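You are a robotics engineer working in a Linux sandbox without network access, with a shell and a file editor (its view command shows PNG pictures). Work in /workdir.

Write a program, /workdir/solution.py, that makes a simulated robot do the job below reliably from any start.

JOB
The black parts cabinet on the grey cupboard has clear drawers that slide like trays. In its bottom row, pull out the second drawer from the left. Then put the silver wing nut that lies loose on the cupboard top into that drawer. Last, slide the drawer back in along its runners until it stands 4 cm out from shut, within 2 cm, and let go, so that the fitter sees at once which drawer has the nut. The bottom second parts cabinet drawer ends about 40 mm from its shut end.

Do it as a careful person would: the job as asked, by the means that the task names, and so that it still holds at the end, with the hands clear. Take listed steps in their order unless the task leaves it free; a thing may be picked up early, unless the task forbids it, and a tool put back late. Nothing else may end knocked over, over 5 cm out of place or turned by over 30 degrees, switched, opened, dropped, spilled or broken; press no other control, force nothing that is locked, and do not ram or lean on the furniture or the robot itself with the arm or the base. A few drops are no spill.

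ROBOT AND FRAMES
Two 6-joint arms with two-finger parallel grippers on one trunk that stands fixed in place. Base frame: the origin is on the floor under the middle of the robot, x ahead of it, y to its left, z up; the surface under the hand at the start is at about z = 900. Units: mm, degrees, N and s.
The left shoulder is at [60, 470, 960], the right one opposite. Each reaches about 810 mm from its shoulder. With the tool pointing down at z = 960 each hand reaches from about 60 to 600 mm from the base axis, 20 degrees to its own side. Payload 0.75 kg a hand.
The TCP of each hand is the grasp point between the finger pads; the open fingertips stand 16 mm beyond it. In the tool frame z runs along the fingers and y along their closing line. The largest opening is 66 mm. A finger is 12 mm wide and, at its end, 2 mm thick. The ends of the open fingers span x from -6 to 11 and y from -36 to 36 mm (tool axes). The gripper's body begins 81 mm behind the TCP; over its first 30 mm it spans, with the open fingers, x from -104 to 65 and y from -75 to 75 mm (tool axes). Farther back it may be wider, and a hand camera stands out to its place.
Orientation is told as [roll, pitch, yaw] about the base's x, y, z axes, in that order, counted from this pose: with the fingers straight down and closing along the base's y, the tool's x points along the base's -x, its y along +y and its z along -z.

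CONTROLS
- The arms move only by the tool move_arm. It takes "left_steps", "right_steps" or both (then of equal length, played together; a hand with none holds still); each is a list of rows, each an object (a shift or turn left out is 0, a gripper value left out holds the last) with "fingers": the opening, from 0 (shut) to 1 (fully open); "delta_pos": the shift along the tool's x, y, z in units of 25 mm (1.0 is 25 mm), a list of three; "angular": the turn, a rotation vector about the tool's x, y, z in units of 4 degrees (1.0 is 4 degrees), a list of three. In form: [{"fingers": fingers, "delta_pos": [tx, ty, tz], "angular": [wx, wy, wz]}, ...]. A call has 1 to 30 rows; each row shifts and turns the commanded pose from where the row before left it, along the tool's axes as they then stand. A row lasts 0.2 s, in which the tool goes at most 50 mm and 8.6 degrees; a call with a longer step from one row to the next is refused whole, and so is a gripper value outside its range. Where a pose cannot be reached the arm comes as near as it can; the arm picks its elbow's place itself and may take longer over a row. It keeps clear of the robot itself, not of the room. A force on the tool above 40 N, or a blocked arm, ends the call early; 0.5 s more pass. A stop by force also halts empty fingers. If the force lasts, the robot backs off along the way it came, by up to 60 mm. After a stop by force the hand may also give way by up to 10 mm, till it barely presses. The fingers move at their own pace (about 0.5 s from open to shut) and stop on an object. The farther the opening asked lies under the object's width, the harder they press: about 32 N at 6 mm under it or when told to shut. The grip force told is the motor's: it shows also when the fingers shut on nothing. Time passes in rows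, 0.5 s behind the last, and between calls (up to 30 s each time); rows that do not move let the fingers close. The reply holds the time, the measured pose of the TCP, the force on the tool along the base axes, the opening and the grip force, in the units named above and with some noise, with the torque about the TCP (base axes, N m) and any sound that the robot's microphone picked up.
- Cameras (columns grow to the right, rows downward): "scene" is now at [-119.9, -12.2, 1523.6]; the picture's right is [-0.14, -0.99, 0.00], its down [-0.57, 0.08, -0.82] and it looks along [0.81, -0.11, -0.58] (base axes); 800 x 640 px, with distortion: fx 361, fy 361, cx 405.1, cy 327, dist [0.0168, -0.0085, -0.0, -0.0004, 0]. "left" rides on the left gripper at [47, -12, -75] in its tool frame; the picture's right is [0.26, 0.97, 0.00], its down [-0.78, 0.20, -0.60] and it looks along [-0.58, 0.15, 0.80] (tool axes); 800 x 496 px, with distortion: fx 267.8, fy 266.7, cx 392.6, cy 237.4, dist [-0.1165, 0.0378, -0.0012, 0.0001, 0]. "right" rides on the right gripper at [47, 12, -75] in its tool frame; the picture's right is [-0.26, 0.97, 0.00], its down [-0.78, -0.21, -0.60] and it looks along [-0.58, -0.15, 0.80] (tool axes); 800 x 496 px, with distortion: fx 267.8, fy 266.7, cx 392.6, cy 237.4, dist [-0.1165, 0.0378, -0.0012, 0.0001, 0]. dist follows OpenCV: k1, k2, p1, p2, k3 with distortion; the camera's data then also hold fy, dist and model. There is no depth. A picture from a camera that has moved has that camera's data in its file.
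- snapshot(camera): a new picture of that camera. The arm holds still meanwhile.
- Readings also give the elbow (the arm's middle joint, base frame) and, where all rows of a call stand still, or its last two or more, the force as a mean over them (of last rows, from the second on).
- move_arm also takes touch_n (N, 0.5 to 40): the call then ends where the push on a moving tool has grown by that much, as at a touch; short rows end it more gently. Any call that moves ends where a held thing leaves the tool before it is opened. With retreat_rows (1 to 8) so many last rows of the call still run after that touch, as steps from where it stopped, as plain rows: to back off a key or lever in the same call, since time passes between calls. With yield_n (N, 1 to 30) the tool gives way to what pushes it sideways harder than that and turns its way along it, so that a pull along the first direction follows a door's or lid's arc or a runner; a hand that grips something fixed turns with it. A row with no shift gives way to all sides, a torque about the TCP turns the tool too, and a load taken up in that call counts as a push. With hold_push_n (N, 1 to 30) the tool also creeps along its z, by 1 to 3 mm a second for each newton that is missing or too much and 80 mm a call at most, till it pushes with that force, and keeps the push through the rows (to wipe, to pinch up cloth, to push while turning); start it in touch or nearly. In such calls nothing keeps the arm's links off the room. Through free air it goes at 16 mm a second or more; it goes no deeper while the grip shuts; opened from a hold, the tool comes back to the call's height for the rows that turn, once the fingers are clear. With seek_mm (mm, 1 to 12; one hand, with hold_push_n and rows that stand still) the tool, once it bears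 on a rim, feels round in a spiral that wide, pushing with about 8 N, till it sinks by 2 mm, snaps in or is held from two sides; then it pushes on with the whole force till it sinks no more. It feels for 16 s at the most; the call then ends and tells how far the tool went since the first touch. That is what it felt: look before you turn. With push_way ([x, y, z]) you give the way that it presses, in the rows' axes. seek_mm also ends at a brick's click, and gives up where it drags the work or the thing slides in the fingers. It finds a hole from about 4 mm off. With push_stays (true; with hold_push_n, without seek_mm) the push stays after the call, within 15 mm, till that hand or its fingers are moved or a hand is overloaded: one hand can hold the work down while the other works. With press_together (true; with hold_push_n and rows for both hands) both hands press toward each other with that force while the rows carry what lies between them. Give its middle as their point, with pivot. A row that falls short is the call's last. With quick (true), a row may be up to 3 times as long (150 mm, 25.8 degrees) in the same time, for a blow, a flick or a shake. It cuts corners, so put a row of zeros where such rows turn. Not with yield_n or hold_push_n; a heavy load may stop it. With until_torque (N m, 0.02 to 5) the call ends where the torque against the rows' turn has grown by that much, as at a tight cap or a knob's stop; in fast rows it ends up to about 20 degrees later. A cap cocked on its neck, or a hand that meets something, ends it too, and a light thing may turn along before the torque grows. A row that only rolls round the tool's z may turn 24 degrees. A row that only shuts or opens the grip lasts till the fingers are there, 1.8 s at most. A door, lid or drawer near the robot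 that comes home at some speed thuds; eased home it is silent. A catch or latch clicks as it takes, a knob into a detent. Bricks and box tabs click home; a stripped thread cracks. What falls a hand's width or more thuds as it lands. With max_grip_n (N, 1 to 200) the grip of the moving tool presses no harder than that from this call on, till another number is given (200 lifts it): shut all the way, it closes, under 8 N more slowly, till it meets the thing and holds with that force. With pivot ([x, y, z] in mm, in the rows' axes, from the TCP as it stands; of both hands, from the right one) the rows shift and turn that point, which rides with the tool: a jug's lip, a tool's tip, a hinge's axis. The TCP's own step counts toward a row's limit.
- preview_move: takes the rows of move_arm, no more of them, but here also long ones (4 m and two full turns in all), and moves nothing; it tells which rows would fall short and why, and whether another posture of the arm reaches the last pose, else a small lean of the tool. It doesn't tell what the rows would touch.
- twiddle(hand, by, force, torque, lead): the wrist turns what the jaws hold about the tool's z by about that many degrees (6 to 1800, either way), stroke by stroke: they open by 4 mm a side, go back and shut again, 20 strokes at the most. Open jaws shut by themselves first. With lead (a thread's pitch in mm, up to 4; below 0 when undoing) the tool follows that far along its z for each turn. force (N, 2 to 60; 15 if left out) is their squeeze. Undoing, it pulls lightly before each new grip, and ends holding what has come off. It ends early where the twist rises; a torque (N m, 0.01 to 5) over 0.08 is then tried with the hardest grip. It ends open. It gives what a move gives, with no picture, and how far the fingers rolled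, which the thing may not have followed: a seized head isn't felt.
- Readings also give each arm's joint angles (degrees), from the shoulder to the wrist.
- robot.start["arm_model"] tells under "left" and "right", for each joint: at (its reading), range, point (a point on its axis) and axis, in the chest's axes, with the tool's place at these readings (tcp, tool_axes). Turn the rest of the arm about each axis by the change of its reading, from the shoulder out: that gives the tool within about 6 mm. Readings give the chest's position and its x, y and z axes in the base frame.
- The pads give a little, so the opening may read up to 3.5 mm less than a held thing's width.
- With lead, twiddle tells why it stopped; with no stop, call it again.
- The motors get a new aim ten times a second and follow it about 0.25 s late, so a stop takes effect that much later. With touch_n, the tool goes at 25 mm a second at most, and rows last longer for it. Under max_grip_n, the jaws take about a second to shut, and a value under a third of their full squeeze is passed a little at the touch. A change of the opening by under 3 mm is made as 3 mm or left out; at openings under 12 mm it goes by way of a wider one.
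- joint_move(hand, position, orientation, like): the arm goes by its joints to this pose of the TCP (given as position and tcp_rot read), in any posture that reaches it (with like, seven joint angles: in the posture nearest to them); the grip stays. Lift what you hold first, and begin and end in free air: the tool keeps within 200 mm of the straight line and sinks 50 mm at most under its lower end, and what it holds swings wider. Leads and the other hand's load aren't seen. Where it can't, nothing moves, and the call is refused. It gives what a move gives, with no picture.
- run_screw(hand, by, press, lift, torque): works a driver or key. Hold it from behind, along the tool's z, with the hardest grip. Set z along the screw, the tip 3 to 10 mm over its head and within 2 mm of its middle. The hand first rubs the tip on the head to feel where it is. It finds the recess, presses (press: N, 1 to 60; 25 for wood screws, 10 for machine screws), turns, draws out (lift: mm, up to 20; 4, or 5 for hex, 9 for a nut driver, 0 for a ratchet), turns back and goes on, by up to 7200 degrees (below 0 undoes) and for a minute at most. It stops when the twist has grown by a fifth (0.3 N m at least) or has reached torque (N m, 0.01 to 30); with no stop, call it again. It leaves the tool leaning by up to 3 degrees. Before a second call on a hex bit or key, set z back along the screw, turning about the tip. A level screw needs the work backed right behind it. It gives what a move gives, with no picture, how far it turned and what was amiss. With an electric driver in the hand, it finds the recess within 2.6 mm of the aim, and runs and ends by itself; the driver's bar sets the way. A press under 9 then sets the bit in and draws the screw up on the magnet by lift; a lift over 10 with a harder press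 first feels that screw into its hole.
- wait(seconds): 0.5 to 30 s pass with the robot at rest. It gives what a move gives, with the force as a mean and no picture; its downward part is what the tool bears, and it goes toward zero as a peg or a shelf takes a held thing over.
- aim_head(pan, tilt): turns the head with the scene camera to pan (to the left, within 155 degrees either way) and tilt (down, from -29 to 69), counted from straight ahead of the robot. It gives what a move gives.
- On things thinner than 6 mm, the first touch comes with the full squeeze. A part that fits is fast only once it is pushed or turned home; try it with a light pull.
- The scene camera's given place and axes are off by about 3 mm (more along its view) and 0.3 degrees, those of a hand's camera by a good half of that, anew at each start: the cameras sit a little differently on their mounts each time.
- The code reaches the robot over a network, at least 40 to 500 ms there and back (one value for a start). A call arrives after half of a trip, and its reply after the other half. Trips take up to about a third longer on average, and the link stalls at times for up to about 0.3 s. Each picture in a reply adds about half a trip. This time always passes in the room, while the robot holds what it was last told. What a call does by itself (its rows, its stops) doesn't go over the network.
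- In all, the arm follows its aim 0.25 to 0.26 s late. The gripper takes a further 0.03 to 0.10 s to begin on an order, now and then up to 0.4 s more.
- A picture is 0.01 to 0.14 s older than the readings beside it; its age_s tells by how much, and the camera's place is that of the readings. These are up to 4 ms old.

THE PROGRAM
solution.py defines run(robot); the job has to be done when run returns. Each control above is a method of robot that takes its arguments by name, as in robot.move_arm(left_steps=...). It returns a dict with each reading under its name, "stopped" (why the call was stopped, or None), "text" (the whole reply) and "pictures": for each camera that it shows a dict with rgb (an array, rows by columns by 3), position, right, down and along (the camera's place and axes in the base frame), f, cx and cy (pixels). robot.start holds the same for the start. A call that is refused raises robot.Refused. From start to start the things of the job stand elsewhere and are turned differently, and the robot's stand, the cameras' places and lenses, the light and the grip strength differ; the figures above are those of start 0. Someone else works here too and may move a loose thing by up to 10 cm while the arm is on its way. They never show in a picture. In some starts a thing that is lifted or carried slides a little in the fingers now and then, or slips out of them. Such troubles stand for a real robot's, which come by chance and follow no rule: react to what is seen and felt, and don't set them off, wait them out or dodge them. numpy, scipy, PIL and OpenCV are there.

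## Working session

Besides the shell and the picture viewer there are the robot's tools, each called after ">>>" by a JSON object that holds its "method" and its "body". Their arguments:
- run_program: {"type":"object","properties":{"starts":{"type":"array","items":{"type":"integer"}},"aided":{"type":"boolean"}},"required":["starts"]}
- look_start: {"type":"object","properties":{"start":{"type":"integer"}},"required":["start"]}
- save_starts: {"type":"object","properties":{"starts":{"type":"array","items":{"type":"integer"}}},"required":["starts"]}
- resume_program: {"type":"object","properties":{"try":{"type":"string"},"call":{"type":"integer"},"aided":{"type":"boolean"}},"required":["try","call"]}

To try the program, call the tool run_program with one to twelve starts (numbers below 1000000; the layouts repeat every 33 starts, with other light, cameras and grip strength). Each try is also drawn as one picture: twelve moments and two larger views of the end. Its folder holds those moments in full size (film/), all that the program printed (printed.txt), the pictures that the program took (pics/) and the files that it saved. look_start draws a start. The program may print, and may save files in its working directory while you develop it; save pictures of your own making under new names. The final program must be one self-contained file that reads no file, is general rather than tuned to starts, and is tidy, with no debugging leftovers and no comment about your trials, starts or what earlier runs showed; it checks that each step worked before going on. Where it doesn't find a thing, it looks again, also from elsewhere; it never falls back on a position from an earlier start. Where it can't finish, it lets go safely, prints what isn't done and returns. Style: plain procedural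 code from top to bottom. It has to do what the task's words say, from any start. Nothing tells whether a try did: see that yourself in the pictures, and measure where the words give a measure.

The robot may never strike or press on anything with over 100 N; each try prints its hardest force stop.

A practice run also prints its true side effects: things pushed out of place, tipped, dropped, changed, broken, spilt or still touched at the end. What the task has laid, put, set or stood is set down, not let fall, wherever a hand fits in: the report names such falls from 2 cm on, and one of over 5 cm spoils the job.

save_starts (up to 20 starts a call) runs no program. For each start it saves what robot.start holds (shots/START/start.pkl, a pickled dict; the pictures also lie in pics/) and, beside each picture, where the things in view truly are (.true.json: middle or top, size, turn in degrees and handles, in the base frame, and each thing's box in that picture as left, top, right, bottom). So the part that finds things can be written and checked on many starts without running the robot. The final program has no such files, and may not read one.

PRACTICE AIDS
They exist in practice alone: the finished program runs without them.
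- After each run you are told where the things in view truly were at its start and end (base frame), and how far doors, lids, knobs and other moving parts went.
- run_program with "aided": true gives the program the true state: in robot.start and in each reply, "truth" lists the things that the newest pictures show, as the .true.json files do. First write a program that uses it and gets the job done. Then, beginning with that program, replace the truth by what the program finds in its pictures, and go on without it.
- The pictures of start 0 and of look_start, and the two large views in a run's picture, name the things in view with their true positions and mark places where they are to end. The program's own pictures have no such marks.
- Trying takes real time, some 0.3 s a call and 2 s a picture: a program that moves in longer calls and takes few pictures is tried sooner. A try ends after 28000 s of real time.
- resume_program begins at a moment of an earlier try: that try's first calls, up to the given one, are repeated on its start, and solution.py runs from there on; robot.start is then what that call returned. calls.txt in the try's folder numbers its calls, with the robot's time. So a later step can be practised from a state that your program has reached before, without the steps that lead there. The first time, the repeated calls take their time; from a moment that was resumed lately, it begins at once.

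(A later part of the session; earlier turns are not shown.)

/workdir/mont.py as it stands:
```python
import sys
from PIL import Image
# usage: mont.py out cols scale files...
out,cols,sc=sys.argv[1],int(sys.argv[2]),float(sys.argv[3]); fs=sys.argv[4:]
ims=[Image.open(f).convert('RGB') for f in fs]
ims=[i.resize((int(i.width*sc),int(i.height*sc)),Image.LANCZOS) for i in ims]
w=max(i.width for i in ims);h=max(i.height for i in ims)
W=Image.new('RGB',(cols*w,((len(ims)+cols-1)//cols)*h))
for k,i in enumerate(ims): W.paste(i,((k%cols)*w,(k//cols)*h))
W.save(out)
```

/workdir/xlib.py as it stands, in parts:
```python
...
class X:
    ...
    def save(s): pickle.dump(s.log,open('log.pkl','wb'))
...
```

>>> {"method": "run_program", "body": {"starts": [1,3,9], "aided": true}}

```text
start 1: the program ran to its end; ended at 79 s after 72 calls; force stops 0; side effects: none; picture: runs/005_start1/film.png
truly, at the start (base frame, mm): bottom second parts cabinet drawer middle [638.0, 68.0, 929.0], slid to 0.0 (shut 0.0, open 125.0); wing nut middle [389.0, 6.0, 910.0], turned 107.0 degrees; measuring jug middle [356.0, -350.0, 972.0], turned -70.0 degrees; washer middle [614.0, 162.0, 1132.0], turned -76.0 degrees; nut middle [614.0, 169.0, 1062.0], turned -57.0 degrees; nut middle [614.0, 72.0, 1135.0], turned -74.0 degrees; top left parts cabinet drawer middle [638.0, 166.0, 1148.0], slid to 0.0 (shut 0.0, open 125.0); second left parts cabinet drawer middle [638.0, 166.0, 1075.0], slid to 0.0 (shut 0.0, open 125.0); top second parts cabinet drawer middle [638.0, 68.0, 1148.0], slid to 0.0 (shut 0.0, open 125.0); washer middle [659.0, 167.0, 1132.0], turned -64.0 degrees; second second parts cabinet drawer middle [638.0, 68.0, 1075.0], slid to 0.0 (shut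 0.0, open 125.0); third left parts cabinet drawer middle [638.0, 166.0, 1002.0], slid to 0.0 (shut 0.0, open 125.0); nut middle [660.0, 166.0, 1062.0], turned -25.0 degrees; nut middle [659.0, 69.0, 1135.0], turned -55.0 degrees; third second parts cabinet drawer middle [638.0, 68.0, 1002.0], slid to 0.0 (shut 0.0, open 125.0); safety goggles middle [468.0, 530.0, 997.0], turned -100.0 degrees
truly, at the end (base frame, mm): bottom second parts cabinet drawer middle [638.0, 68.0, 929.0], slid to 0.0 (shut 0.0, open 125.0); wing nut middle [390.0, -16.0, 911.0], turned 139.0 degrees; bottom second parts cabinet drawer inside top [640.0, 68.0, 912.0], turned -90.0 degrees; nut middle [614.0, 72.0, 1135.0], turned -74.0 degrees; washer middle [615.0, -126.0, 1132.0], turned -70.0 degrees; top second parts cabinet drawer middle [638.0, 68.0, 1148.0], slid to 0.0 (shut 0.0, open 125.0); top left parts cabinet drawer middle [638.0, 166.0, 1148.0], slid to 0.0 (shut 0.0, open 125.0); second second parts cabinet drawer middle [638.0, 68.0, 1075.0], slid to 0.0 (shut 0.0, open 125.0); second left parts cabinet drawer middle [638.0, 166.0, 1075.0], slid to 0.0 (shut 0.0, open 125.0); top right parts cabinet drawer middle [638.0, -125.0, 1148.0], slid to 0.0 (shut 0.0, open 125.0); nut middle [659.0, 69.0, 1135.0], turned -55.0 degrees; top third parts cabinet drawer middle [638.0, -29.0, 1148.0], slid to 0.0 (shut 0.0, open 125.0); third second parts cabinet drawer middle [638.0, 68.0, 1002.0], slid to 0.0 (shut 0.0, open 125.0); second right parts cabinet drawer middle [638.0, -125.0, 1075.0], slid to 0.0 (shut 0.0, open 125.0); third left parts cabinet drawer middle [638.0, 166.0, 1002.0], slid to 0.0 (shut 0.0, open 125.0); second third parts cabinet drawer middle [638.0,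 -29.0, 1075.0], slid to 0.0 (shut 0.0, open 125.0)
truly, parts that move: bottom second parts cabinet drawer slides from 0 (shut) to 125 (open) mm: 0 at the start, 0 to 0 on the way, 0 at the end; top left parts cabinet drawer slides from 0 (shut) to 125 (open) mm: 0 at the start, 0 to 0 on the way, 0 at the end; second left parts cabinet drawer slides from 0 (shut) to 125 (open) mm: 0 at the start, 0 to 0 on the way, 0 at the end; top second parts cabinet drawer slides from 0 (shut) to 125 (open) mm: 0 at the start, 0 to 0 on the way, 0 at the end; second second parts cabinet drawer slides from 0 (shut) to 125 (open) mm: 0 at the start, 0 to 0 on the way, 0 at the end; third left parts cabinet drawer slides from 0 (shut) to 125 (open) mm: 0 at the start, 0 to 0 on the way, 0 at the end; third second parts cabinet drawer slides from 0 (shut) to 125 (open) mm: 0 at the start, 0 to 0 on the way, 0 at the end; top tool cabinet drawer slides from 0 (shut) to 375 (open) mm: 0 at the start, 0 to 0 on the way, 0 at the end
ight cmd [ 379.   -4. 1030.] got [375.1, -21.1, 978.9] [-5.9, -23.5, 42.5] [10.1, 18.0, 0.8] [59.4, 25.0, 0.0, 73.8, -14.2, 61.0, 22.8] 65.9 None
right cmd [379.  -4. 980.] got [378.2, -24.5, 950.0] [-5.1, -25.1, 42.2] [0.0, 3.7, 5.5] [58.8, 24.9, 0.0, 80.0, -14.9, 53.2, 24.3] 65.9 None
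right cmd [389.   6. 950.] got [389.1, -16.6, 920.2] [-5.3, -24.5, 42.5] [-12.8, -18.2, 6.0] [58.1, 29.3, 0.0, 78.5, -15.0, 50.9, 24.0] 65.9 None
right cmd [389.   6. 960.] got [392.2, -16.6, 926.2] [-0.7, -31.6, 0.8] [-8.0, -18.9, -1.7] [63.4, 34.4, 0.0, 70.6, -31.6, 63.8, 74.2] 65.9 None
right cmd [ 330. -250. 1150.] got [313.6, -265.4, 1107.6] [-1.0, -36.2, 0.8] [7.5, 10.4, 5.1] [56.7, -21.2, 0.0, 109.8, -31.4, 72.7, 60.6] 65.9 None
right cmd [ 300. -470. 1200.] got [274.2, -489.9, 1156.6] [0.0, -7.3, 0.2] [-8.1, 1.4, -10.6] [-6.0, -28.7, 0.0, 98.6, 0.8, 102.9, -5.9] 65.9 None
left cmd [ 380.  100. 1130.] got [377.3, 113.3, 1133.2] [-0.4, -0.2, -0.1] [5.9, -6.0, 5.3] [48.3, 37.5, 0.0, 17.7, 0.1, 124.5, 48.2] 65.9 None
right cmd [ 380. -120. 1200.] got [354.4, -142.6, 1162.6] [-7.1, -32.3, 63.6] [-8.2, -8.7, -7.8] [47.2, -3.9, 0.0, 81.0, 1.8, 70.0, -14.4] 65.9 None
right cmd [ 380.  -70. 1180.] got [356.3, -90.7, 1148.5] [-12.1, -51.5, 94.8] [-0.3, 0.6, 7.1] [39.9, -2.1, 0.0, 90.5, 38.9, 53.5, -61.8] 65.9 None
left cmd [ 380.  100. 1130.] got [378.6, 111.1, 1122.6] [-0.6, 0.5, -89.6] [1.0, -1.2, -2.1] [48.3, 36.9, 0.0, 21.2, 0.1, 122.6, -41.2] 65.9 None
left cmd [ 380.  100. 1130.] got [376.9, 112.8, 1128.5] [-0.5, 0.2, -89.9] [-9.5, 9.8, -11.2] [48.3, 37.4, 0.0, 19.0, 0.2, 124.2, -41.5] 11.8 None
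left cmd [ 380.  100. 1130.] got [376.9, 112.9, 1128.7] [-0.5, 0.2, -89.9] [-9.0, 10.0, -9.6] [48.3, 37.4, 0.0, 18.9, 0.2, 124.2, -41.5] 11.8 None
left cmd [ 380.  100. 1130.] got [379.0, 111.5, 1122.4] [-0.6, -0.5, -179.5] [14.7, -15.4, 12.9] [48.3, 36.6, 0.0, 21.8, 0.0, 122.3, -131.3] 11.8 None
left cmd [ 380.  100. 1130.] got [377.4, 112.8, 1127.1] [-0.4, -0.6, -179.8] [-8.9, 9.4, -11.1] [48.3, 37.2, 0.0, 19.7, 0.2, 123.7, -131.5] 0.0 None
left cmd [ 380.  100. 1130.] got [377.4, 112.8, 1127.4] [-0.4, -0.5, -179.8] [-7.3, 8.4, -9.3] [48.3, 37.2, 0.0, 19.6, 0.2, 123.8, -131.5] 0.0 None
left cmd [ 380.  100. 1130.] got [377.4, 112.7, 1126.1] [-0.4, -0.6, -179.8] [2.7, -3.0, 2.8] [48.3, 36.9, 0.0, 20.4, 0.1, 123.3, -131.5] 32.9 None
left cmd [ 380.  100. 1130.] got [377.4, 112.7, 1126.1] [-0.4, -0.6, -179.8] [2.1, -3.4, 2.3] [48.3, 36.9, 0.0, 20.4, 0.1, 123.3, -131.5] 32.9 None

start 3: the program ran to its end; ended at 62 s after 54 calls; force stops 0; side effects: none; picture: runs/005_start3/film.png
truly, at the start (base frame, mm): bottom second parts cabinet drawer middle [638.0, 18.0, 929.0], slid to 0.0 (shut 0.0, open 125.0); wing nut middle [409.0, -130.0, 910.0], turned 155.0 degrees; bottom second parts cabinet drawer inside top [640.0, 18.0, 912.0], turned -90.0 degrees; washer middle [615.0, 112.0, 1132.0], turned -76.0 degrees; washer middle [614.0, -176.0, 1132.0], turned -70.0 degrees; nut middle [615.0, 119.0, 1062.0], turned -57.0 degrees; nut middle [615.0, 22.0, 1135.0], turned -74.0 degrees; top left parts cabinet drawer middle [638.0, 115.0, 1148.0], slid to 0.0 (shut 0.0, open 125.0); top third parts cabinet drawer middle [638.0, -79.0, 1148.0], slid to 0.0 (shut 0.0, open 125.0); top right parts cabinet drawer middle [638.0, -176.0,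 1148.0], slid to 0.0 (shut 0.0, open 125.0); second left parts cabinet drawer middle [638.0, 115.0, 1075.0], slid to 0.0 (shut 0.0, open 125.0); second third parts cabinet drawer middle [638.0, -79.0, 1075.0], slid to 0.0 (shut 0.0, open 125.0); top second parts cabinet drawer middle [638.0, 18.0, 1148.0], slid to 0.0 (shut 0.0, open 125.0); second right parts cabinet drawer middle [638.0, -176.0, 1075.0], slid to 0.0 (shut 0.0, open 125.0); second second parts cabinet drawer middle [638.0, 18.0, 1075.0], slid to 0.0 (shut 0.0, open 125.0); washer middle [660.0, 116.0, 1132.0], turned -64.0 degrees
truly, at the end (base frame, mm): bottom second parts cabinet drawer middle [638.0, 18.0, 929.0], slid to 0.0 (shut 0.0, open 125.0); wing nut middle [435.0, -81.0, 910.0], turned 151.0 degrees; bottom second parts cabinet drawer inside top [640.0, 18.0, 912.0], turned -90.0 degrees; safety goggles middle [468.0, 480.0, 997.0], turned -100.0 degrees; torch middle [468.0, 800.0, 982.0], turned -70.0 degrees; flat screwdriver middle [628.0, 700.0, 975.0], turned -85.0 degrees; top tool cabinet drawer middle [419.0, 650.0, 872.0], slid to 0.0 (shut 0.0, open 375.0); measuring jug middle [530.0, -400.0, 972.0], turned -70.0 degrees; second tool cabinet drawer middle [419.0, 650.0, 779.0], slid to 0.0 (shut 0.0, open 375.0); socket switch middle [733.0, -465.0, 1187.0], turned to -7.0 degrees (shut -7.0, open 7.0); washer middle [614.0, -176.0, 1132.0], turned -70.0 degrees; second socket switch middle [733.0, -495.0, 1187.0], turned to 7.0 degrees (shut -7.0, open 7.0); top right parts cabinet drawer middle [638.0, -176.0, 1148.0], slid to 0.0 (shut 0.0, open 125.0)
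truly, parts that move: bottom second parts cabinet drawer slides from 0 (shut) to 125 (open) mm: 0 at the start, 0 to 0 on the way, 0 at the end; top left parts cabinet drawer slides from 0 (shut) to 125 (open) mm: 0 at the start, 0 to 0 on the way, 0 at the end; top third parts cabinet drawer slides from 0 (shut) to 125 (open) mm: 0 at the start, 0 to 0 on the way, 0 at the end; top right parts cabinet drawer slides from 0 (shut) to 125 (open) mm: 0 at the start, 0 to 0 on the way, 0 at the end; second left parts cabinet drawer slides from 0 (shut) to 125 (open) mm: 0 at the start, 0 to 0 on the way, 0 at the end; second third parts cabinet drawer slides from 0 (shut) to 125 (open) mm: 0 at the start, 0 to 0 on the way, 0 at the end; top second parts cabinet drawer slides from 0 (shut) to 125 (open) mm: 0 at the start, 0 to 0 on the way, 0 at the end; second right parts cabinet drawer slides from 0 (shut) to 125 (open) mm: 0 at the start, 0 to 0 on the way, 0 at the end
, 21.5] 66.0 None
left cmd [ 409. -130.  960.] got [431.7, -68.5, 963.6] [-2.9, -29.3, -12.9] [-8.6, 15.1, -1.1] [61.2, 58.8, 0.0, 17.1, -19.5, 81.9, 46.4] 66.0 None
left cmd [ 330.  250. 1150.] got [437.2, 328.8, 1123.2] [-3.3, -33.5, -12.0] [11.2, -6.1, 4.5] [21.5, -12.5, 0.0, 97.9, -2.2, 61.0, 8.9] 66.0 None
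left cmd [ 300.  470. 1200.] got [454.0, 553.7, 1164.9] [-3.8, -4.8, -13.8] [-16.1, -4.6, -14.8] [-14.8, 11.8, 0.0, 54.2, 6.1, 111.5, -26.5] 66.0 None
right cmd [ 330. -250. 1150.] got [329.1, -254.8, 1156.3] [1.4, -29.9, -0.6] [0.5, 0.3, 6.2] [51.3, -15.4, 0.0, 93.0, -22.3, 82.3, 50.5] 66.0 None
right cmd [ 405.   18. 1074.] got [404.8, 14.3, 1076.9] [0.7, -49.7, -0.4] [-7.7, -22.5, -8.1] [68.3, 35.3, 0.0, 47.8, -46.2, 77.9, 70.6] 66.0 None
right cmd [ 455.   18. 1004.] got [453.1, 16.4, 1011.7] [1.6, -59.9, -1.4] [0.7, 3.8, 6.1] [65.6, 39.3, 0.0, 58.9, -60.5, 64.5, 85.5] 66.0 None
right cmd [505.  18. 974.] got [504.2, 15.0, 978.1] [0.1, -60.0, -0.2] [-11.9, -19.3, -0.1] [60.8, 46.7, 0.0, 51.8, -60.2, 60.6, 82.5] 66.0 None
right cmd [505.  18. 959.] got [505.2, 17.4, 967.5] [1.5, -60.0, -1.4] [1.1, 4.2, 5.0] [60.8, 47.6, 0.0, 52.2, -60.8, 59.6, 84.4] 66.0 None
right cmd [435.  18. 959.] got [436.4, 18.3, 939.8] [-2.5, -59.1, 2.2] [9.7, 22.0, -3.9] [67.3, 42.8, 0.0, 66.1, -64.4, 62.0, 94.7] 66.0 None
right cmd [ 435.   18. 1044.] got [432.7, 19.3, 1047.2] [0.2, -35.7, 0.0] [-7.2, -10.2, -1.7] [62.3, 52.4, 0.0, 15.3, -31.0, 93.2, 55.1] 66.0 None
right cmd [ 435.   18. 1044.] got [435.5, 21.0, 1026.3] [-0.6, -33.3, 35.1] [15.9, 24.3, 6.3] [56.5, 33.6, 0.0, 53.2, -13.7, 62.6, 24.6] 66.0 None
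right cmd [ 399. -140. 1030.] got [400.9, -136.0, 1021.0] [0.0, -19.5, 40.0] [10.3, 13.2, 1.3] [45.1, 10.4, 0.0, 86.2, -1.9, 64.0, 5.6] 66.0 None
right cmd [ 399. -140.  980.] got [398.3, -138.7, 985.6] [0.4, -20.6, 40.1] [1.9, 3.8, 4.7] [45.0, 10.3, 0.0, 93.5, -1.6, 55.7, 5.4] 66.0 None
right cmd [ 409. -130.  950.] got [408.0, -129.2, 957.4] [0.4, -20.8, 40.2] [0.4, 2.1, 5.7] [44.9, 14.1, 0.0, 93.8, -1.6, 51.4, 5.4] 66.0 None
right cmd [ 409. -130.  960.] got [408.4, -131.0, 961.8] [0.7, -24.8, -0.1] [-8.5, -13.2, -2.1] [51.8, 16.3, 0.0, 90.8, -22.1, 58.5, 60.9] 66.0 None
right cmd [ 330. -250. 1150.] got [331.4, -247.7, 1139.0] [-0.7, -29.1, 0.5] [1.6, 1.1, -7.0] [52.1, -13.5, 0.0, 94.3, -23.1, 81.4, 51.5] 66.0 None
right cmd [ 300. -470. 1200.] got [299.1, -471.1, 1196.7] [1.0, -0.5, 0.2] [-9.3, 0.2, -12.1] [-1.1, -17.2, 0.0, 81.1, 1.1, 115.7, -0.9] 66.0 None

start 9: the program ran to its end; ended at 69 s after 54 calls; force stops 0; side effects: none; picture: runs/005_start9/film.png
truly, at the start (base frame, mm): bottom second parts cabinet drawer middle [638.0, 18.0, 929.0], slid to 0.0 (shut 0.0, open 125.0); wing nut middle [442.0, -56.0, 910.0], turned 122.0 degrees; bottom second parts cabinet drawer inside top [640.0, 18.0, 912.0], turned -90.0 degrees; washer middle [615.0, 112.0, 1132.0], turned -76.0 degrees; nut middle [615.0, 22.0, 1135.0], turned -74.0 degrees; nut middle [615.0, 119.0, 1062.0], turned -57.0 degrees; washer middle [614.0, -176.0, 1132.0], turned -70.0 degrees; top left parts cabinet drawer middle [638.0, 115.0, 1148.0], slid to 0.0 (shut 0.0, open 125.0); top second parts cabinet drawer middle [638.0, 18.0, 1148.0], slid to 0.0 (shut 0.0, open 125.0); second left parts cabinet drawer middle [638.0, 115.0, 1075.0], slid to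 0.0 (shut 0.0, open 125.0); second second parts cabinet drawer middle [638.0, 18.0, 1075.0], slid to 0.0 (shut 0.0, open 125.0); top third parts cabinet drawer middle [638.0, -79.0, 1148.0], slid to 0.0 (shut 0.0, open 125.0); top right parts cabinet drawer middle [638.0, -176.0, 1148.0], slid to 0.0 (shut 0.0, open 125.0); washer middle [660.0, 116.0, 1132.0], turned -64.0 degrees; second third parts cabinet drawer middle [638.0, -79.0, 1075.0], slid to 0.0 (shut 0.0, open 125.0); second right parts cabinet drawer middle [638.0, -176.0, 1075.0], slid to 0.0 (shut 0.0, open 125.0)
truly, at the end (base frame, mm): bottom second parts cabinet drawer middle [638.0, 18.0, 929.0], slid to 0.0 (shut 0.0, open 125.0); wing nut middle [442.0, -56.0, 910.0], turned 122.0 degrees; bottom second parts cabinet drawer inside top [640.0, 18.0, 912.0], turned -90.0 degrees; safety goggles middle [468.0, 480.0, 997.0], turned -100.0 degrees; measuring jug middle [495.0, -400.0, 972.0], turned -70.0 degrees; top tool cabinet drawer middle [419.0, 650.0, 872.0], slid to 0.0 (shut 0.0, open 375.0); torch middle [468.0, 800.0, 982.0], turned -70.0 degrees; flat screwdriver middle [628.0, 700.0, 975.0], turned -85.0 degrees; second tool cabinet drawer middle [419.0, 650.0, 779.0], slid to 0.0 (shut 0.0, open 375.0); socket switch middle [733.0, -465.0, 1187.0], turned to -7.0 degrees (shut -7.0, open 7.0); second socket switch middle [733.0, -495.0, 1187.0], turned to 7.0 degrees (shut -7.0, open 7.0)
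truly, parts that move: bottom second parts cabinet drawer slides from 0 (shut) to 125 (open) mm: 0 at the start, 0 to 0 on the way, 0 at the end; top left parts cabinet drawer slides from 0 (shut) to 125 (open) mm: 0 at the start, 0 to 0 on the way, 0 at the end; top second parts cabinet drawer slides from 0 (shut) to 125 (open) mm: 0 at the start, 0 to 0 on the way, 0 at the end; second left parts cabinet drawer slides from 0 (shut) to 125 (open) mm: 0 at the start, 0 to 0 on the way, 0 at the end; second second parts cabinet drawer slides from 0 (shut) to 125 (open) mm: 0 at the start, 0 to 0 on the way, 0 at the end; top third parts cabinet drawer slides from 0 (shut) to 125 (open) mm: 0 at the start, 0 to 0 on the way, 0 at the end; top right parts cabinet drawer slides from 0 (shut) to 125 (open) mm: 0 at the start, 0 to 0 on the way, 0 at the end; second third parts cabinet drawer slides from 0 (shut) to 125 (open) mm: 0 at the start, 0 to 0 on the way, 0 at the end
, -6.5, 72.7, 17.1] 66.0 None
left cmd [442. -56. 960.] got [445.5, -40.6, 965.7] [-2.7, -27.6, -2.6] [0.2, -0.1, 2.1] [59.4, 59.7, 0.0, 14.4, -21.1, 87.9, 53.5] 66.0 None
left cmd [ 330.  250. 1150.] got [346.5, 277.7, 1132.9] [-2.6, -32.0, -2.2] [8.3, -9.2, 6.0] [44.7, -19.2, 0.0, 101.7, -19.9, 72.2, 43.6] 66.0 None
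left cmd [ 300.  470. 1200.] got [321.8, 503.8, 1175.5] [-3.0, -3.0, -3.2] [-9.9, -2.5, -12.7] [-10.1, -15.6, 0.0, 84.1, 3.8, 109.2, -12.1] 66.0 None
right cmd [ 330. -250. 1150.] got [327.4, -254.2, 1156.3] [1.4, -30.1, -0.7] [0.2, 1.6, 8.0] [51.7, -15.5, 0.0, 93.2, -22.6, 82.4, 51.0] 66.0 None
right cmd [ 405.   18. 1074.] got [407.2, 14.9, 1074.5] [0.5, -49.6, -0.4] [-9.2, -26.1, -9.3] [68.1, 35.9, 0.0, 47.1, -46.1, 78.1, 70.4] 66.0 None
right cmd [ 455.   18. 1004.] got [455.0, 19.6, 1009.4] [0.9, -59.8, -0.9] [2.7, 7.4, 5.7] [65.6, 40.4, 0.0, 57.2, -60.1, 64.9, 84.6] 66.0 None
right cmd [505.  18. 974.] got [503.4, 16.5, 974.3] [-0.5, -59.7, 0.3] [-14.3, -24.2, -1.3] [60.9, 47.4, 0.0, 51.1, -59.9, 61.0, 82.2] 66.0 None
right cmd [505.  18. 959.] got [504.9, 19.2, 965.5] [1.1, -59.9, -1.0] [2.2, 5.4, 6.5] [60.9, 48.2, 0.0, 51.4, -60.6, 59.9, 84.0] 66.0 None
right cmd [435.  18. 959.] got [436.1, 19.5, 940.5] [-2.9, -59.0, 2.7] [10.4, 23.8, -4.5] [67.4, 43.0, 0.0, 65.5, -64.1, 62.2, 94.1] 66.0 None
right cmd [ 435.   18. 1044.] got [434.3, 17.5, 1044.4] [0.1, -35.2, -0.2] [-8.6, -14.5, -3.3] [62.0, 52.0, 0.0, 16.5, -30.5, 92.8, 55.5] 66.0 None
right cmd [ 435.   18. 1044.] got [435.4, 20.5, 1025.3] [-0.9, -33.4, 35.3] [16.2, 26.2, 7.1] [56.5, 33.5, 0.0, 53.7, -14.0, 62.2, 24.6] 66.0 None
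right cmd [ 432.  -66. 1030.] got [433.2, -61.7, 1015.7] [-0.1, -19.1, 39.9] [13.7, 16.2, 2.3] [48.6, 26.8, 0.0, 62.5, -3.1, 71.9, 9.2] 66.0 None
right cmd [432. -66. 980.] got [431.3, -64.4, 975.0] [0.0, -19.1, 40.2] [11.7, 13.1, 5.1] [48.5, 26.6, 0.0, 70.6, -3.0, 63.9, 9.1] 66.0 None
right cmd [442. -56. 950.] got [439.7, -56.9, 953.9] [0.2, -19.9, 40.1] [-6.8, -6.4, 1.7] [48.3, 29.1, 0.0, 70.7, -3.0, 60.5, 9.2] 66.0 None
right cmd [442. -56. 960.] got [441.3, -58.2, 960.2] [0.2, -24.8, 0.2] [-13.6, -19.2, -5.9] [54.1, 32.2, 0.0, 65.6, -21.2, 68.2, 59.3] 66.0 None
right cmd [ 330. -250. 1150.] got [330.2, -245.9, 1145.6] [0.2, -29.5, -0.1] [6.6, 10.1, 5.9] [52.5, -13.7, 0.0, 93.3, -23.1, 82.0, 52.0] 66.0 None
right cmd [ 300. -470. 1200.] got [298.2, -470.2, 1196.5] [0.7, -0.4, 0.1] [-9.8, 0.0, -14.5] [-0.6, -17.3, 0.0, 81.1, 0.8, 115.8, -0.5] 66.0 None
```

```bash
cd /workdir; cat > kin.py <<'E'
import numpy as np
from scipy.spatial.transform import Rotation as Rot
R0=np.diag([-1.,1,-1])
def rmat(rpy): return Rot.from_euler('xyz',rpy,degrees=True).as_matrix()@R0
J=[0,1,3,4,5,6]
def fk(m,q,chest):
    R=np.eye(3);t=np.zeros(3);pts=[];axs=[]
    for k,j in enumerate(J):
        a=np.array(m['axis'][j]);p=np.array(m['point'][j])
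        pts.append(R@p+t+chest);axs.append(R@a)
        Rj=Rot.from_rotvec(a*np.radians(q[k]-m['at'][j])).as_matrix()
        t=R@(p-Rj@p)+t;R=R@Rj
    return R@np.array(m['tcp'])+t+chest,R@np.array(m['tool_axes']).T,np.array(pts),np.array(axs)
def ik(m,p,R,q,chest):
    q=np.array(q,float)
    for i in range(30):
        pp,RR,pts,axs=fk(m,q,chest)
        e=np.r_[p-pp,200*Rot.from_matrix(R@RR.T).as_rotvec()]
        Jm=np.c_[np.cross(axs,pp-pts),200*axs].T
        q+=np.degrees(np.linalg.solve(Jm.T@Jm+1*np.eye(6),Jm.T@e))
        if np.linalg.norm(e)<.01:break
    return q
E
cat > a1.py <<'E'
import pickle,sys
from kin import *
np.set_printoptions(precision=1,suppress=True,linewidth=200)
for run,hh in [('005_start3','right'),('005_start9','right'),('004_start1',None)][:2]:
    log=pickle.load(open(f'runs/{run}/log.pkl','rb'))
    s=log[0][1];chest=np.array(s['chest position'])
    m=s['arm_model'][hh]; qprev=np.array(s[hh+'_joint angles'])[J]
    for k,r in log[1:]:
        if k[0]=='go' and k[1]==hh:
            q=np.array(r[hh+'_joint angles'])[J]
            p,R,pts,axs=fk(m,q,chest)
            qc=ik(m,k[2],k[3],q,chest)
            Jm=np.c_[np.cross(axs,p-pts)/1000,axs].T
            tau=Jm.T@np.r_[r[hh+'_ft_force'],r[hh+'_torque']]
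            print('dq',qc-qprev,'err',qc-q,'fk-read',p-r[hh+'_position'],'tau',np.round(tau,2).tolist())
            qprev=qc
    print()
E
python3 a1.py; python3 mont.py pics/z.png 2 1 $(ls runs/005_start1/pics/*_right.png | tail -4) $(ls runs/005_start1/pics/*_left.png | tail -3)
```

```text
dq [-60.  -34.4  33.    0.1   0.8 -60. ] err [ 1.4  0.2 -1.2 -1.   0.8  1.1] fk-read [0.2 0.  0.6] tau [-0.07, 1.04, 2.51, -0.16, 0.4, 0.1]
dq [ 52.3   2.2  13.5 -23.5 -34.5  51.6] err [ 1.   1.1  0.2 -1.2 -0.   1. ] fk-read [-0.3  0.2  0.3] tau [-0.09, -1.65, -1.96, -0.36, -0.18, -0.03]
dq [ 16.2  50.9 -47.  -23.1  -3.8  18.9] err [ 0.2  1.3 -1.5 -0.4  0.6 -0.2] fk-read [-0.3  0.2  0.7] tau [-3.79, 1.67, 4.87, 0.73, 4.68, 0.04]
dq [ -3.    3.8  12.2 -14.2 -14.1  15. ] err [-0.1  1.1 -0.4 -0.3 -0.1 -0.1] fk-read [-0.1  0.1  0.1] tau [0.87, -3.33, -2.62, -0.82, -0.55, 0.04]
dq [-4.7  7.3 -7.7  0.7 -3.8 -3. ] err [ 0.1  1.  -1.1  0.   0.  -0.1] fk-read [-0.1  0.   0.3] tau [-3.09, -0.18, 3.48, 0.49, 4.34, -0.05]
dq [ 0.   0.7  1.5 -1.1 -1.1  2.3] err [ 0.1  0.8  0.1 -0.5 -0.1  0.3] fk-read [-0.4  0.1  0. ] tau [1.01, -2.99, -2.35, -0.63, -0.58, 0.05]
dq [ 6.6 -7.5 14.  -3.3  2.8 10. ] err [ 0.2 -1.8  0.2 -0.2  0.3  0. ] fk-read [ 0.1 -0.4  0.5] tau [3.78, 1.69, -3.59, -0.53, -4.7, 0.08]
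dq [ -5.6  13.2 -54.   34.1  32.3 -40.5] err [-0.4  1.7 -3.   0.5  1.4 -0.9] fk-read [-0.  -0.5  0.3] tau [-0.26, -0.22, 1.0, -0.15, 2.27, 0.04]
dq [ -5.6 -22.4  41.5  16.8 -32.4 -30. ] err [-0.2 -1.9  0.6  0.1 -0.5 -0.4] fk-read [-0.2 -0.1  0.7] tau [1.2, -1.59, -6.53, -0.27, -5.25, -0.02]
dq [-11.4 -22.6  32.6  11.8   2.4 -18.8] err [-0.2 -1.2  0.2  0.   0.5 -0.2] fk-read [ 0.  -0.3  0.7] tau [1.06, 0.07, -4.51, 0.25, -3.55, -0.02]
dq [ 0.   1.7  7.4 -0.2 -9.1  0.4] err [-0.1  0.5  0.3 -0.4 -0.2  0.4] fk-read [-0.3  0.3  0.5] tau [0.67, -1.8, -2.42, 0.16, -0.77, -0.04]
dq [ 0.   4.2 -0.  -0.1 -4.2  0.2] err [ 0.   0.9 -0.  -0.6 -0.1  0.6] fk-read [-0.1 -0.2  0.2] tau [0.6, -2.44, -2.18, 0.16, -0.4, -0.02]
dq [  7.2   1.9  -3.5 -20.7   7.6  55.6] err [ 0.3  0.6 -0.5 -0.8  0.4  0.7] fk-read [-0.3 -0.3 -0.1] tau [-1.64, 0.71, 4.65, 0.3, 2.83, 0.06]
dq [  0.2 -31.2   3.   -0.6  23.3 -10.1] err [ 0.2 -0.8 -1.1 -0.4  0.9  0. ] fk-read [0.2 0.3 0.3] tau [0.04, 2.45, 1.97, 0.65, -0.22, 0.07]
dq [-52.3  -2.2 -13.5  23.5  34.5 -51.6] err [ 1.1  0.8 -1.4 -1.1  1.1  0.9] fk-read [-0.2 -0.1 -0. ] tau [-0.05, 0.43, 3.64, -0.15, 1.61, 0.08]

dq [-59.6 -29.   24.8  -0.2   3.6 -59.5] err [ 1.3 -0.2 -1.  -0.8  0.1  1. ] fk-read [-0.3 -0.  -0. ] tau [0.38, 1.3, 2.89, 0.21, 0.38, 0.09]
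dq [ 52.3   2.2  13.5 -23.5 -34.5  51.5] err [ 0.6  1.3 -0.  -0.9 -0.1  0.5] fk-read [-0.  -0.1 -0.3] tau [0.27, -2.06, -2.66, -0.34, -0.42, -0.0]
dq [ 16.2  50.9 -47.  -23.1  -3.7  18.8] err [ 0.4  0.8 -0.9 -0.5  0.5 -0.1] fk-read [-0.5 -0.1  0.8] tau [-4.33, 1.93, 5.6, 0.8, 5.42, 0.05]
dq [ -3.    3.7  12.2 -14.2 -14.1  15. ] err [-0.1  0.   1.2 -0.7 -0.4  0.8] fk-read [-0.6  0.3  0.3] tau [1.25, -2.82, -2.95, -0.89, -1.18, -0.01]
dq [-4.7  7.3 -7.7  0.7 -3.8 -3. ] err [-0.   0.3 -0.5 -0.3 -0.3  0.2] fk-read [ 0.2 -0.3 -0.2] tau [-4.13, 0.63, 4.76, 0.79, 5.44, -0.03]
dq [ 0.   0.7  1.5 -1.1 -1.1  2.3] err [-0.   0.3  0.8 -0.7 -0.3  0.7] fk-read [-0.3 -0.1 -0.2] tau [0.96, -3.93, -3.12, -1.0, -0.8, 0.01]
dq [ 6.6 -7.5 14.  -3.3  2.8 10. ] err [ 0.1 -2.   0.7 -0.5  0.1  0.6] fk-read [-0.2  0.   0.5] tau [4.2, 2.03, -3.73, -0.59, -5.14, 0.01]
dq [ -5.6  12.  -51.5  34.2  31.2 -39.9] err [-0.1  1.  -1.8  0.1  0.8 -0.7] fk-read [-0.4 -0.  -0.1] tau [-1.17, 0.38, 1.8, -0.26, 3.17, 0.03]
dq [ -5.6 -21.2  39.   16.8 -31.4 -30.6] err [-0.2 -1.7 -0.   0.4 -0.  -0.4] fk-read [ 0.4 -0.3  0. ] tau [1.78, -2.02, -7.18, -0.13, -5.66, 0.0]
dq [ -7.9  -6.5   8.8  10.6  10.4 -15.4] err [-0.2 -1.5 -0.1  0.1  0.6 -0.4] fk-read [-0.  -0.5  0.1] tau [0.44, -0.5, -5.17, 0.02, -4.57, 0.03]
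dq [ 0.   0.5  8.8 -0.2 -9.3  0.5] err [-0.1 -0.8  0.7 -0.2 -0.6  0.2] fk-read [ 0.1 -0.   0.3] tau [0.11, -2.2, -5.49, -0.05, -3.32, 0.0]
dq [-0.1  4.  -0.8 -0.1 -3.2  0.1] err [ 0.   0.7 -0.3 -0.3 -0.4  0.2] fk-read [ 0.2 -0.4  0.4] tau [0.36, -0.47, 2.03, 0.19, 2.06, 0.01]
dq [  6.    3.   -5.8 -18.3   8.7  50.3] err [ 0.2  0.6 -1.  -0.4  0.6  0.4] fk-read [-0.1  0.4 -0.1] tau [-1.52, 2.97, 6.95, 0.66, 4.43, -0.03]
dq [ -2.  -47.1  28.6  -1.9  13.5  -8.2] err [-0.2 -0.5 -0.1 -0.4  0.3 -0.5] fk-read [-0.4 -0.1  0.3] tau [1.38, -0.17, -3.92, -0.0, -3.05, 0.06]
dq [-52.3  -2.2 -13.5  23.5  34.5 -51.5] err [ 0.6  0.9 -1.5 -0.8  1.   0.5] fk-read [-0.   0.1  0.4] tau [-0.05, 0.76, 4.21, -0.05, 1.61, 0.05]
```

View /workdir/pics/z.png

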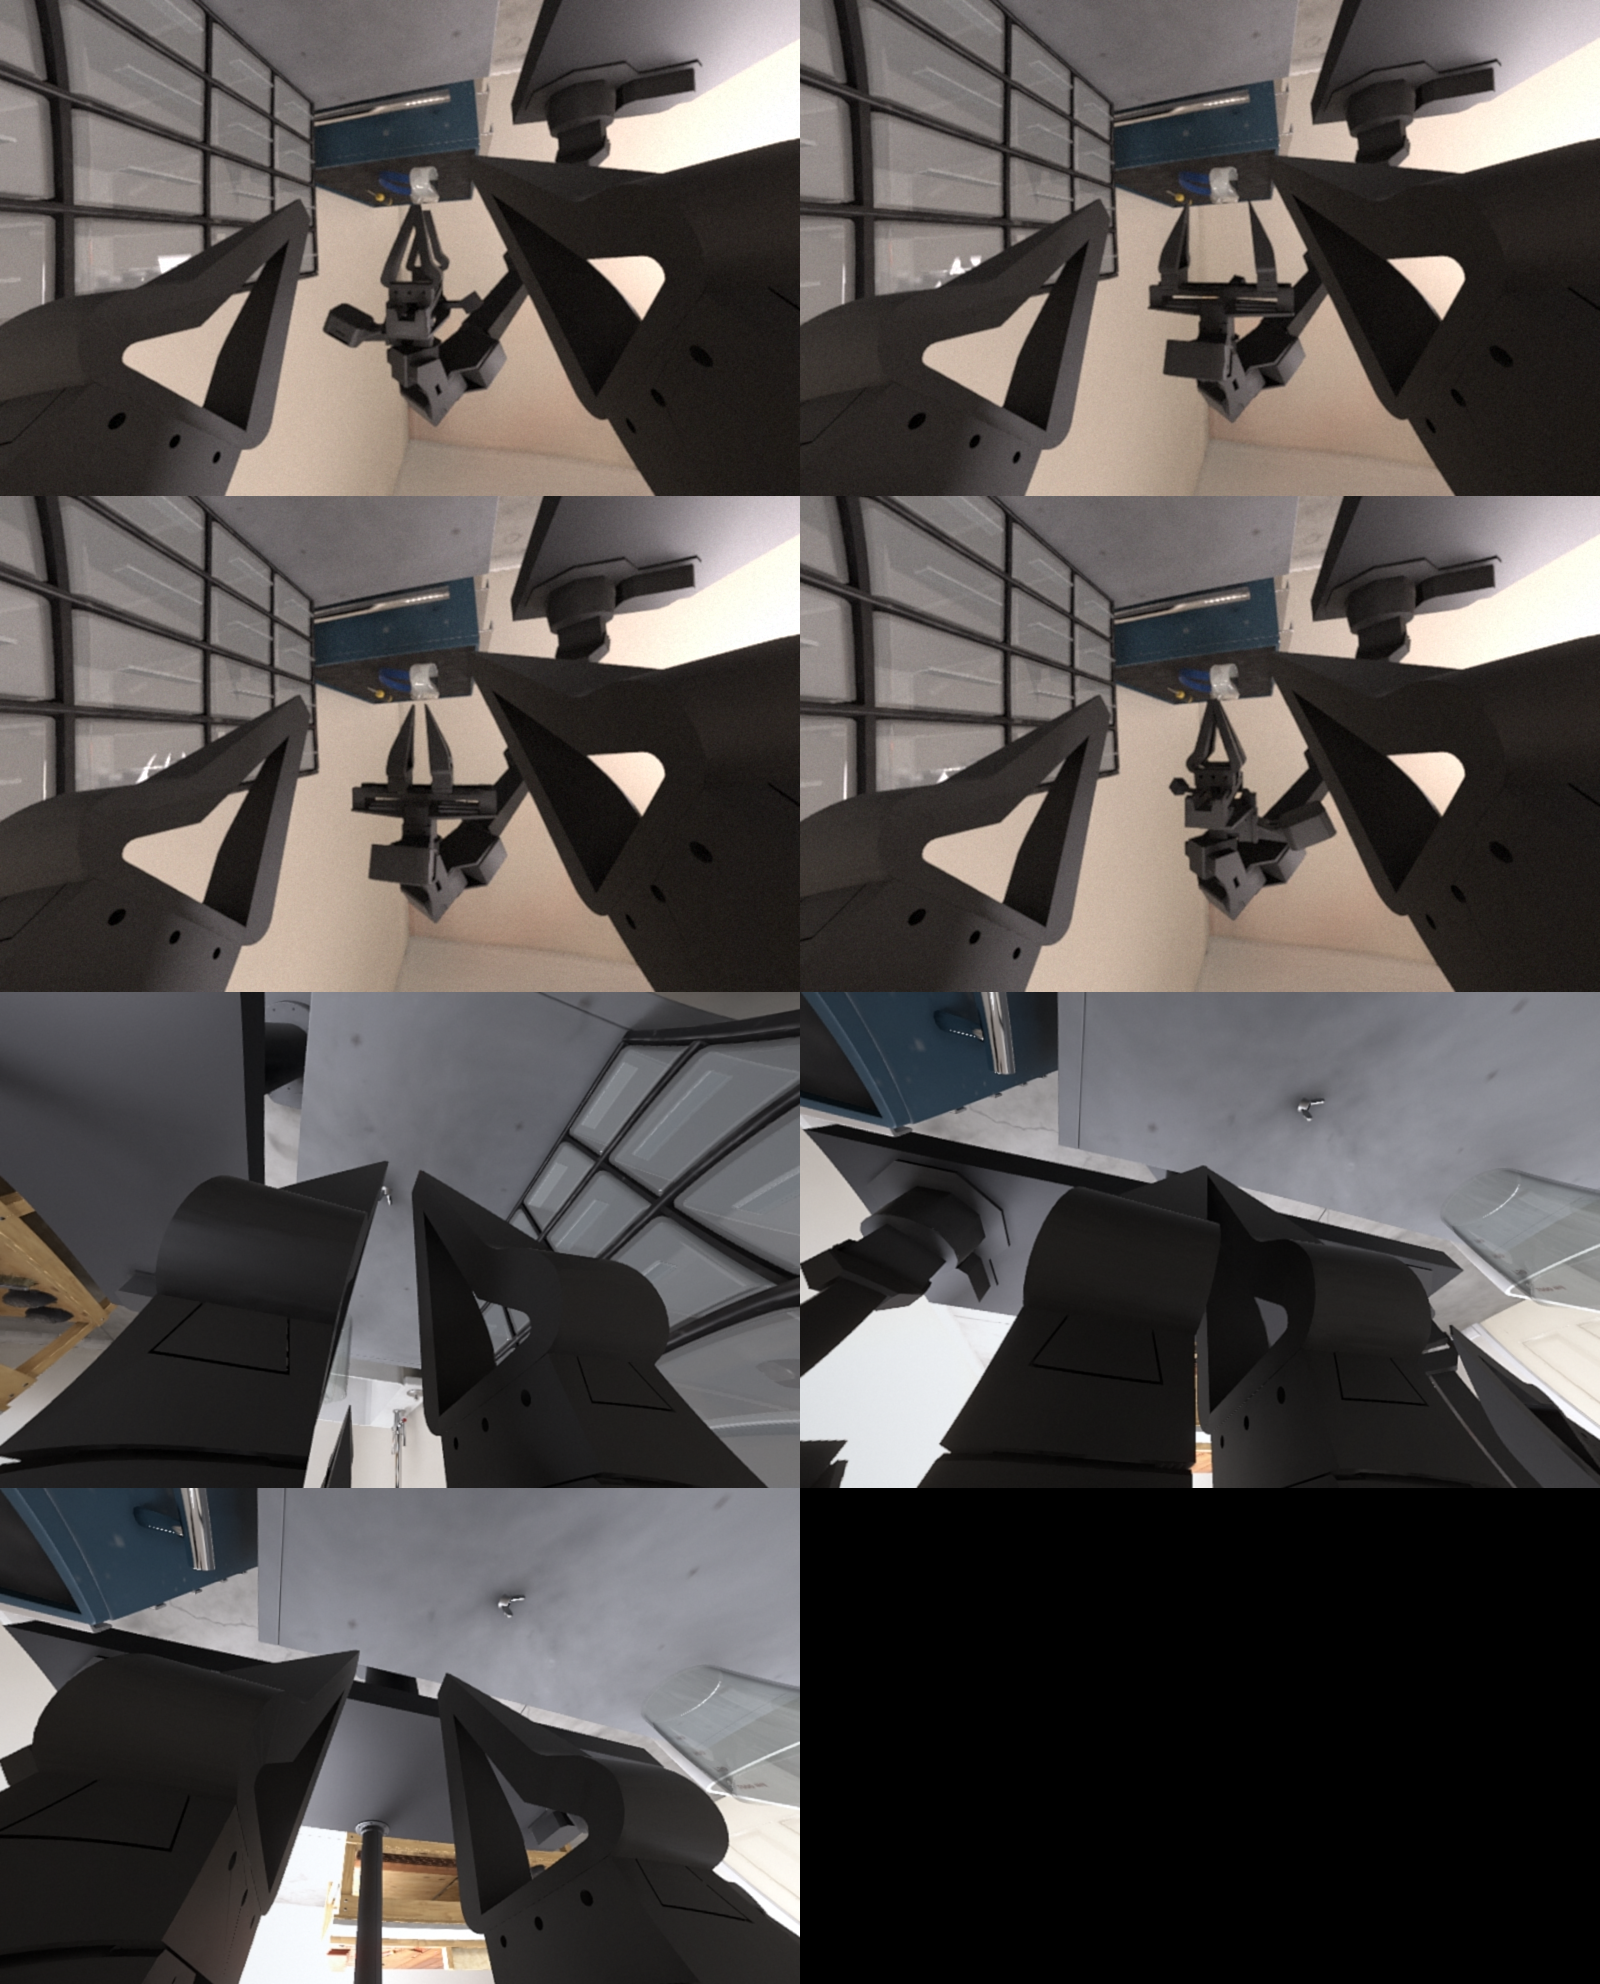

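```bash
cd /workdir; cat > vis.py <<'E'
import numpy as np, cv2
def axes(c): 
    A=np.array([c['right'],c['down'],c['along']],float)
    u,_,v=np.linalg.svd(A); return u@v
def project(c,P,pos=None,A=None):
    A=axes(c) if A is None else A; pos=np.array(c['position']) if pos is None else pos
    Q=(np.asarray(P,float)-pos)@A.T
    z=np.maximum(Q[...,2],1e-3); x=Q[...,0]/z;y=Q[...,1]/z
    k1,k2,p1,p2,k3=c['dist']; r=x*x+y*y; g=1+r*(k1+r*(k2+r*k3))
    return np.stack([c['f']*(x*g+2*p1*x*y+p2*(r+2*x*x))+c['cx'],c['fy']*(y*g+p1*(r+2*y*y)+2*p2*x*y)+c['cy']],-1)
def ortho(c,o,eu,ev,ur,vr,s,pos=None,A=None):
    u=np.arange(ur[0],ur[1],1/s);v=np.arange(vr[0],vr[1],1/s)
    P=np.array(o)+u[None,:,None]*np.array(eu)+v[:,None,None]*np.array(ev)
    px=project(c,P,pos,A).astype(np.float32)
    return cv2.remap(c['rgb'],px[...,0],px[...,1],cv2.INTER_CUBIC)
def gridlines(im,ur,vr,s,step=20):
    im=im.copy()
    for u in range(int(np.ceil(ur[0]/step))*step,int(ur[1]),step):
        x=int((u-ur[0])*s); ov=im.copy(); cv2.line(ov,(x,0),(x,im.shape[0]),(0,255,0),1); im=cv2.addWeighted(ov,.35,im,.65,0); cv2.putText(im,str(u),(x+1,12),0,.35,(255,0,0))
    for v in range(int(np.ceil(vr[0]/step))*step,int(vr[1]),step):
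        y=int((v-vr[0])*s); ov=im.copy(); cv2.line(ov,(0,y),(im.shape[1],y),(0,255,0),1); im=cv2.addWeighted(ov,.35,im,.65,0); cv2.putText(im,str(v),(1,y-1),0,.35,(255,0,0))
    return im
E
cat > a2.py <<'E'
import pickle
from kin import *; from vis import *
from PIL import Image
log=pickle.load(open('runs/005_start1/log.pkl','rb'))
S=[r for k,r in log if k==('snap','right')][-4:]
print({k:v for k,v in S[0].items() if k not in('pictures','truth','text')})
ims=[]
for r,ax in zip(S,[0,1,1,0]):
    c=r['pictures']['right']; R=rmat(r['left_tcp_rot']); p=np.array(r['left_position'])
    im=ortho(c,p,R[:,ax],R[:,2],(-130,130),(-240,40),3)
    im=(255*(im/255.)**.6).astype(np.uint8)
    ims.append(gridlines(im,(-130,130),(-240,40),3))
Image.fromarray(np.vstack([np.hstack(ims[:2]),np.hstack(ims[2:])])).save('pics/z.png')
E
python3 a2.py
```

```text
{'stopped': None, 'taken': ''}Traceback (most recent call last):
  File "/workdir/a2.py", line 9, in <module>
    c=r['pictures']['right']; R=rmat(r['left_tcp_rot']); p=np.array(r['left_position'])
                                     ~^^^^^^^^^^^^^^^^
KeyError: 'left_tcp_rot'
```

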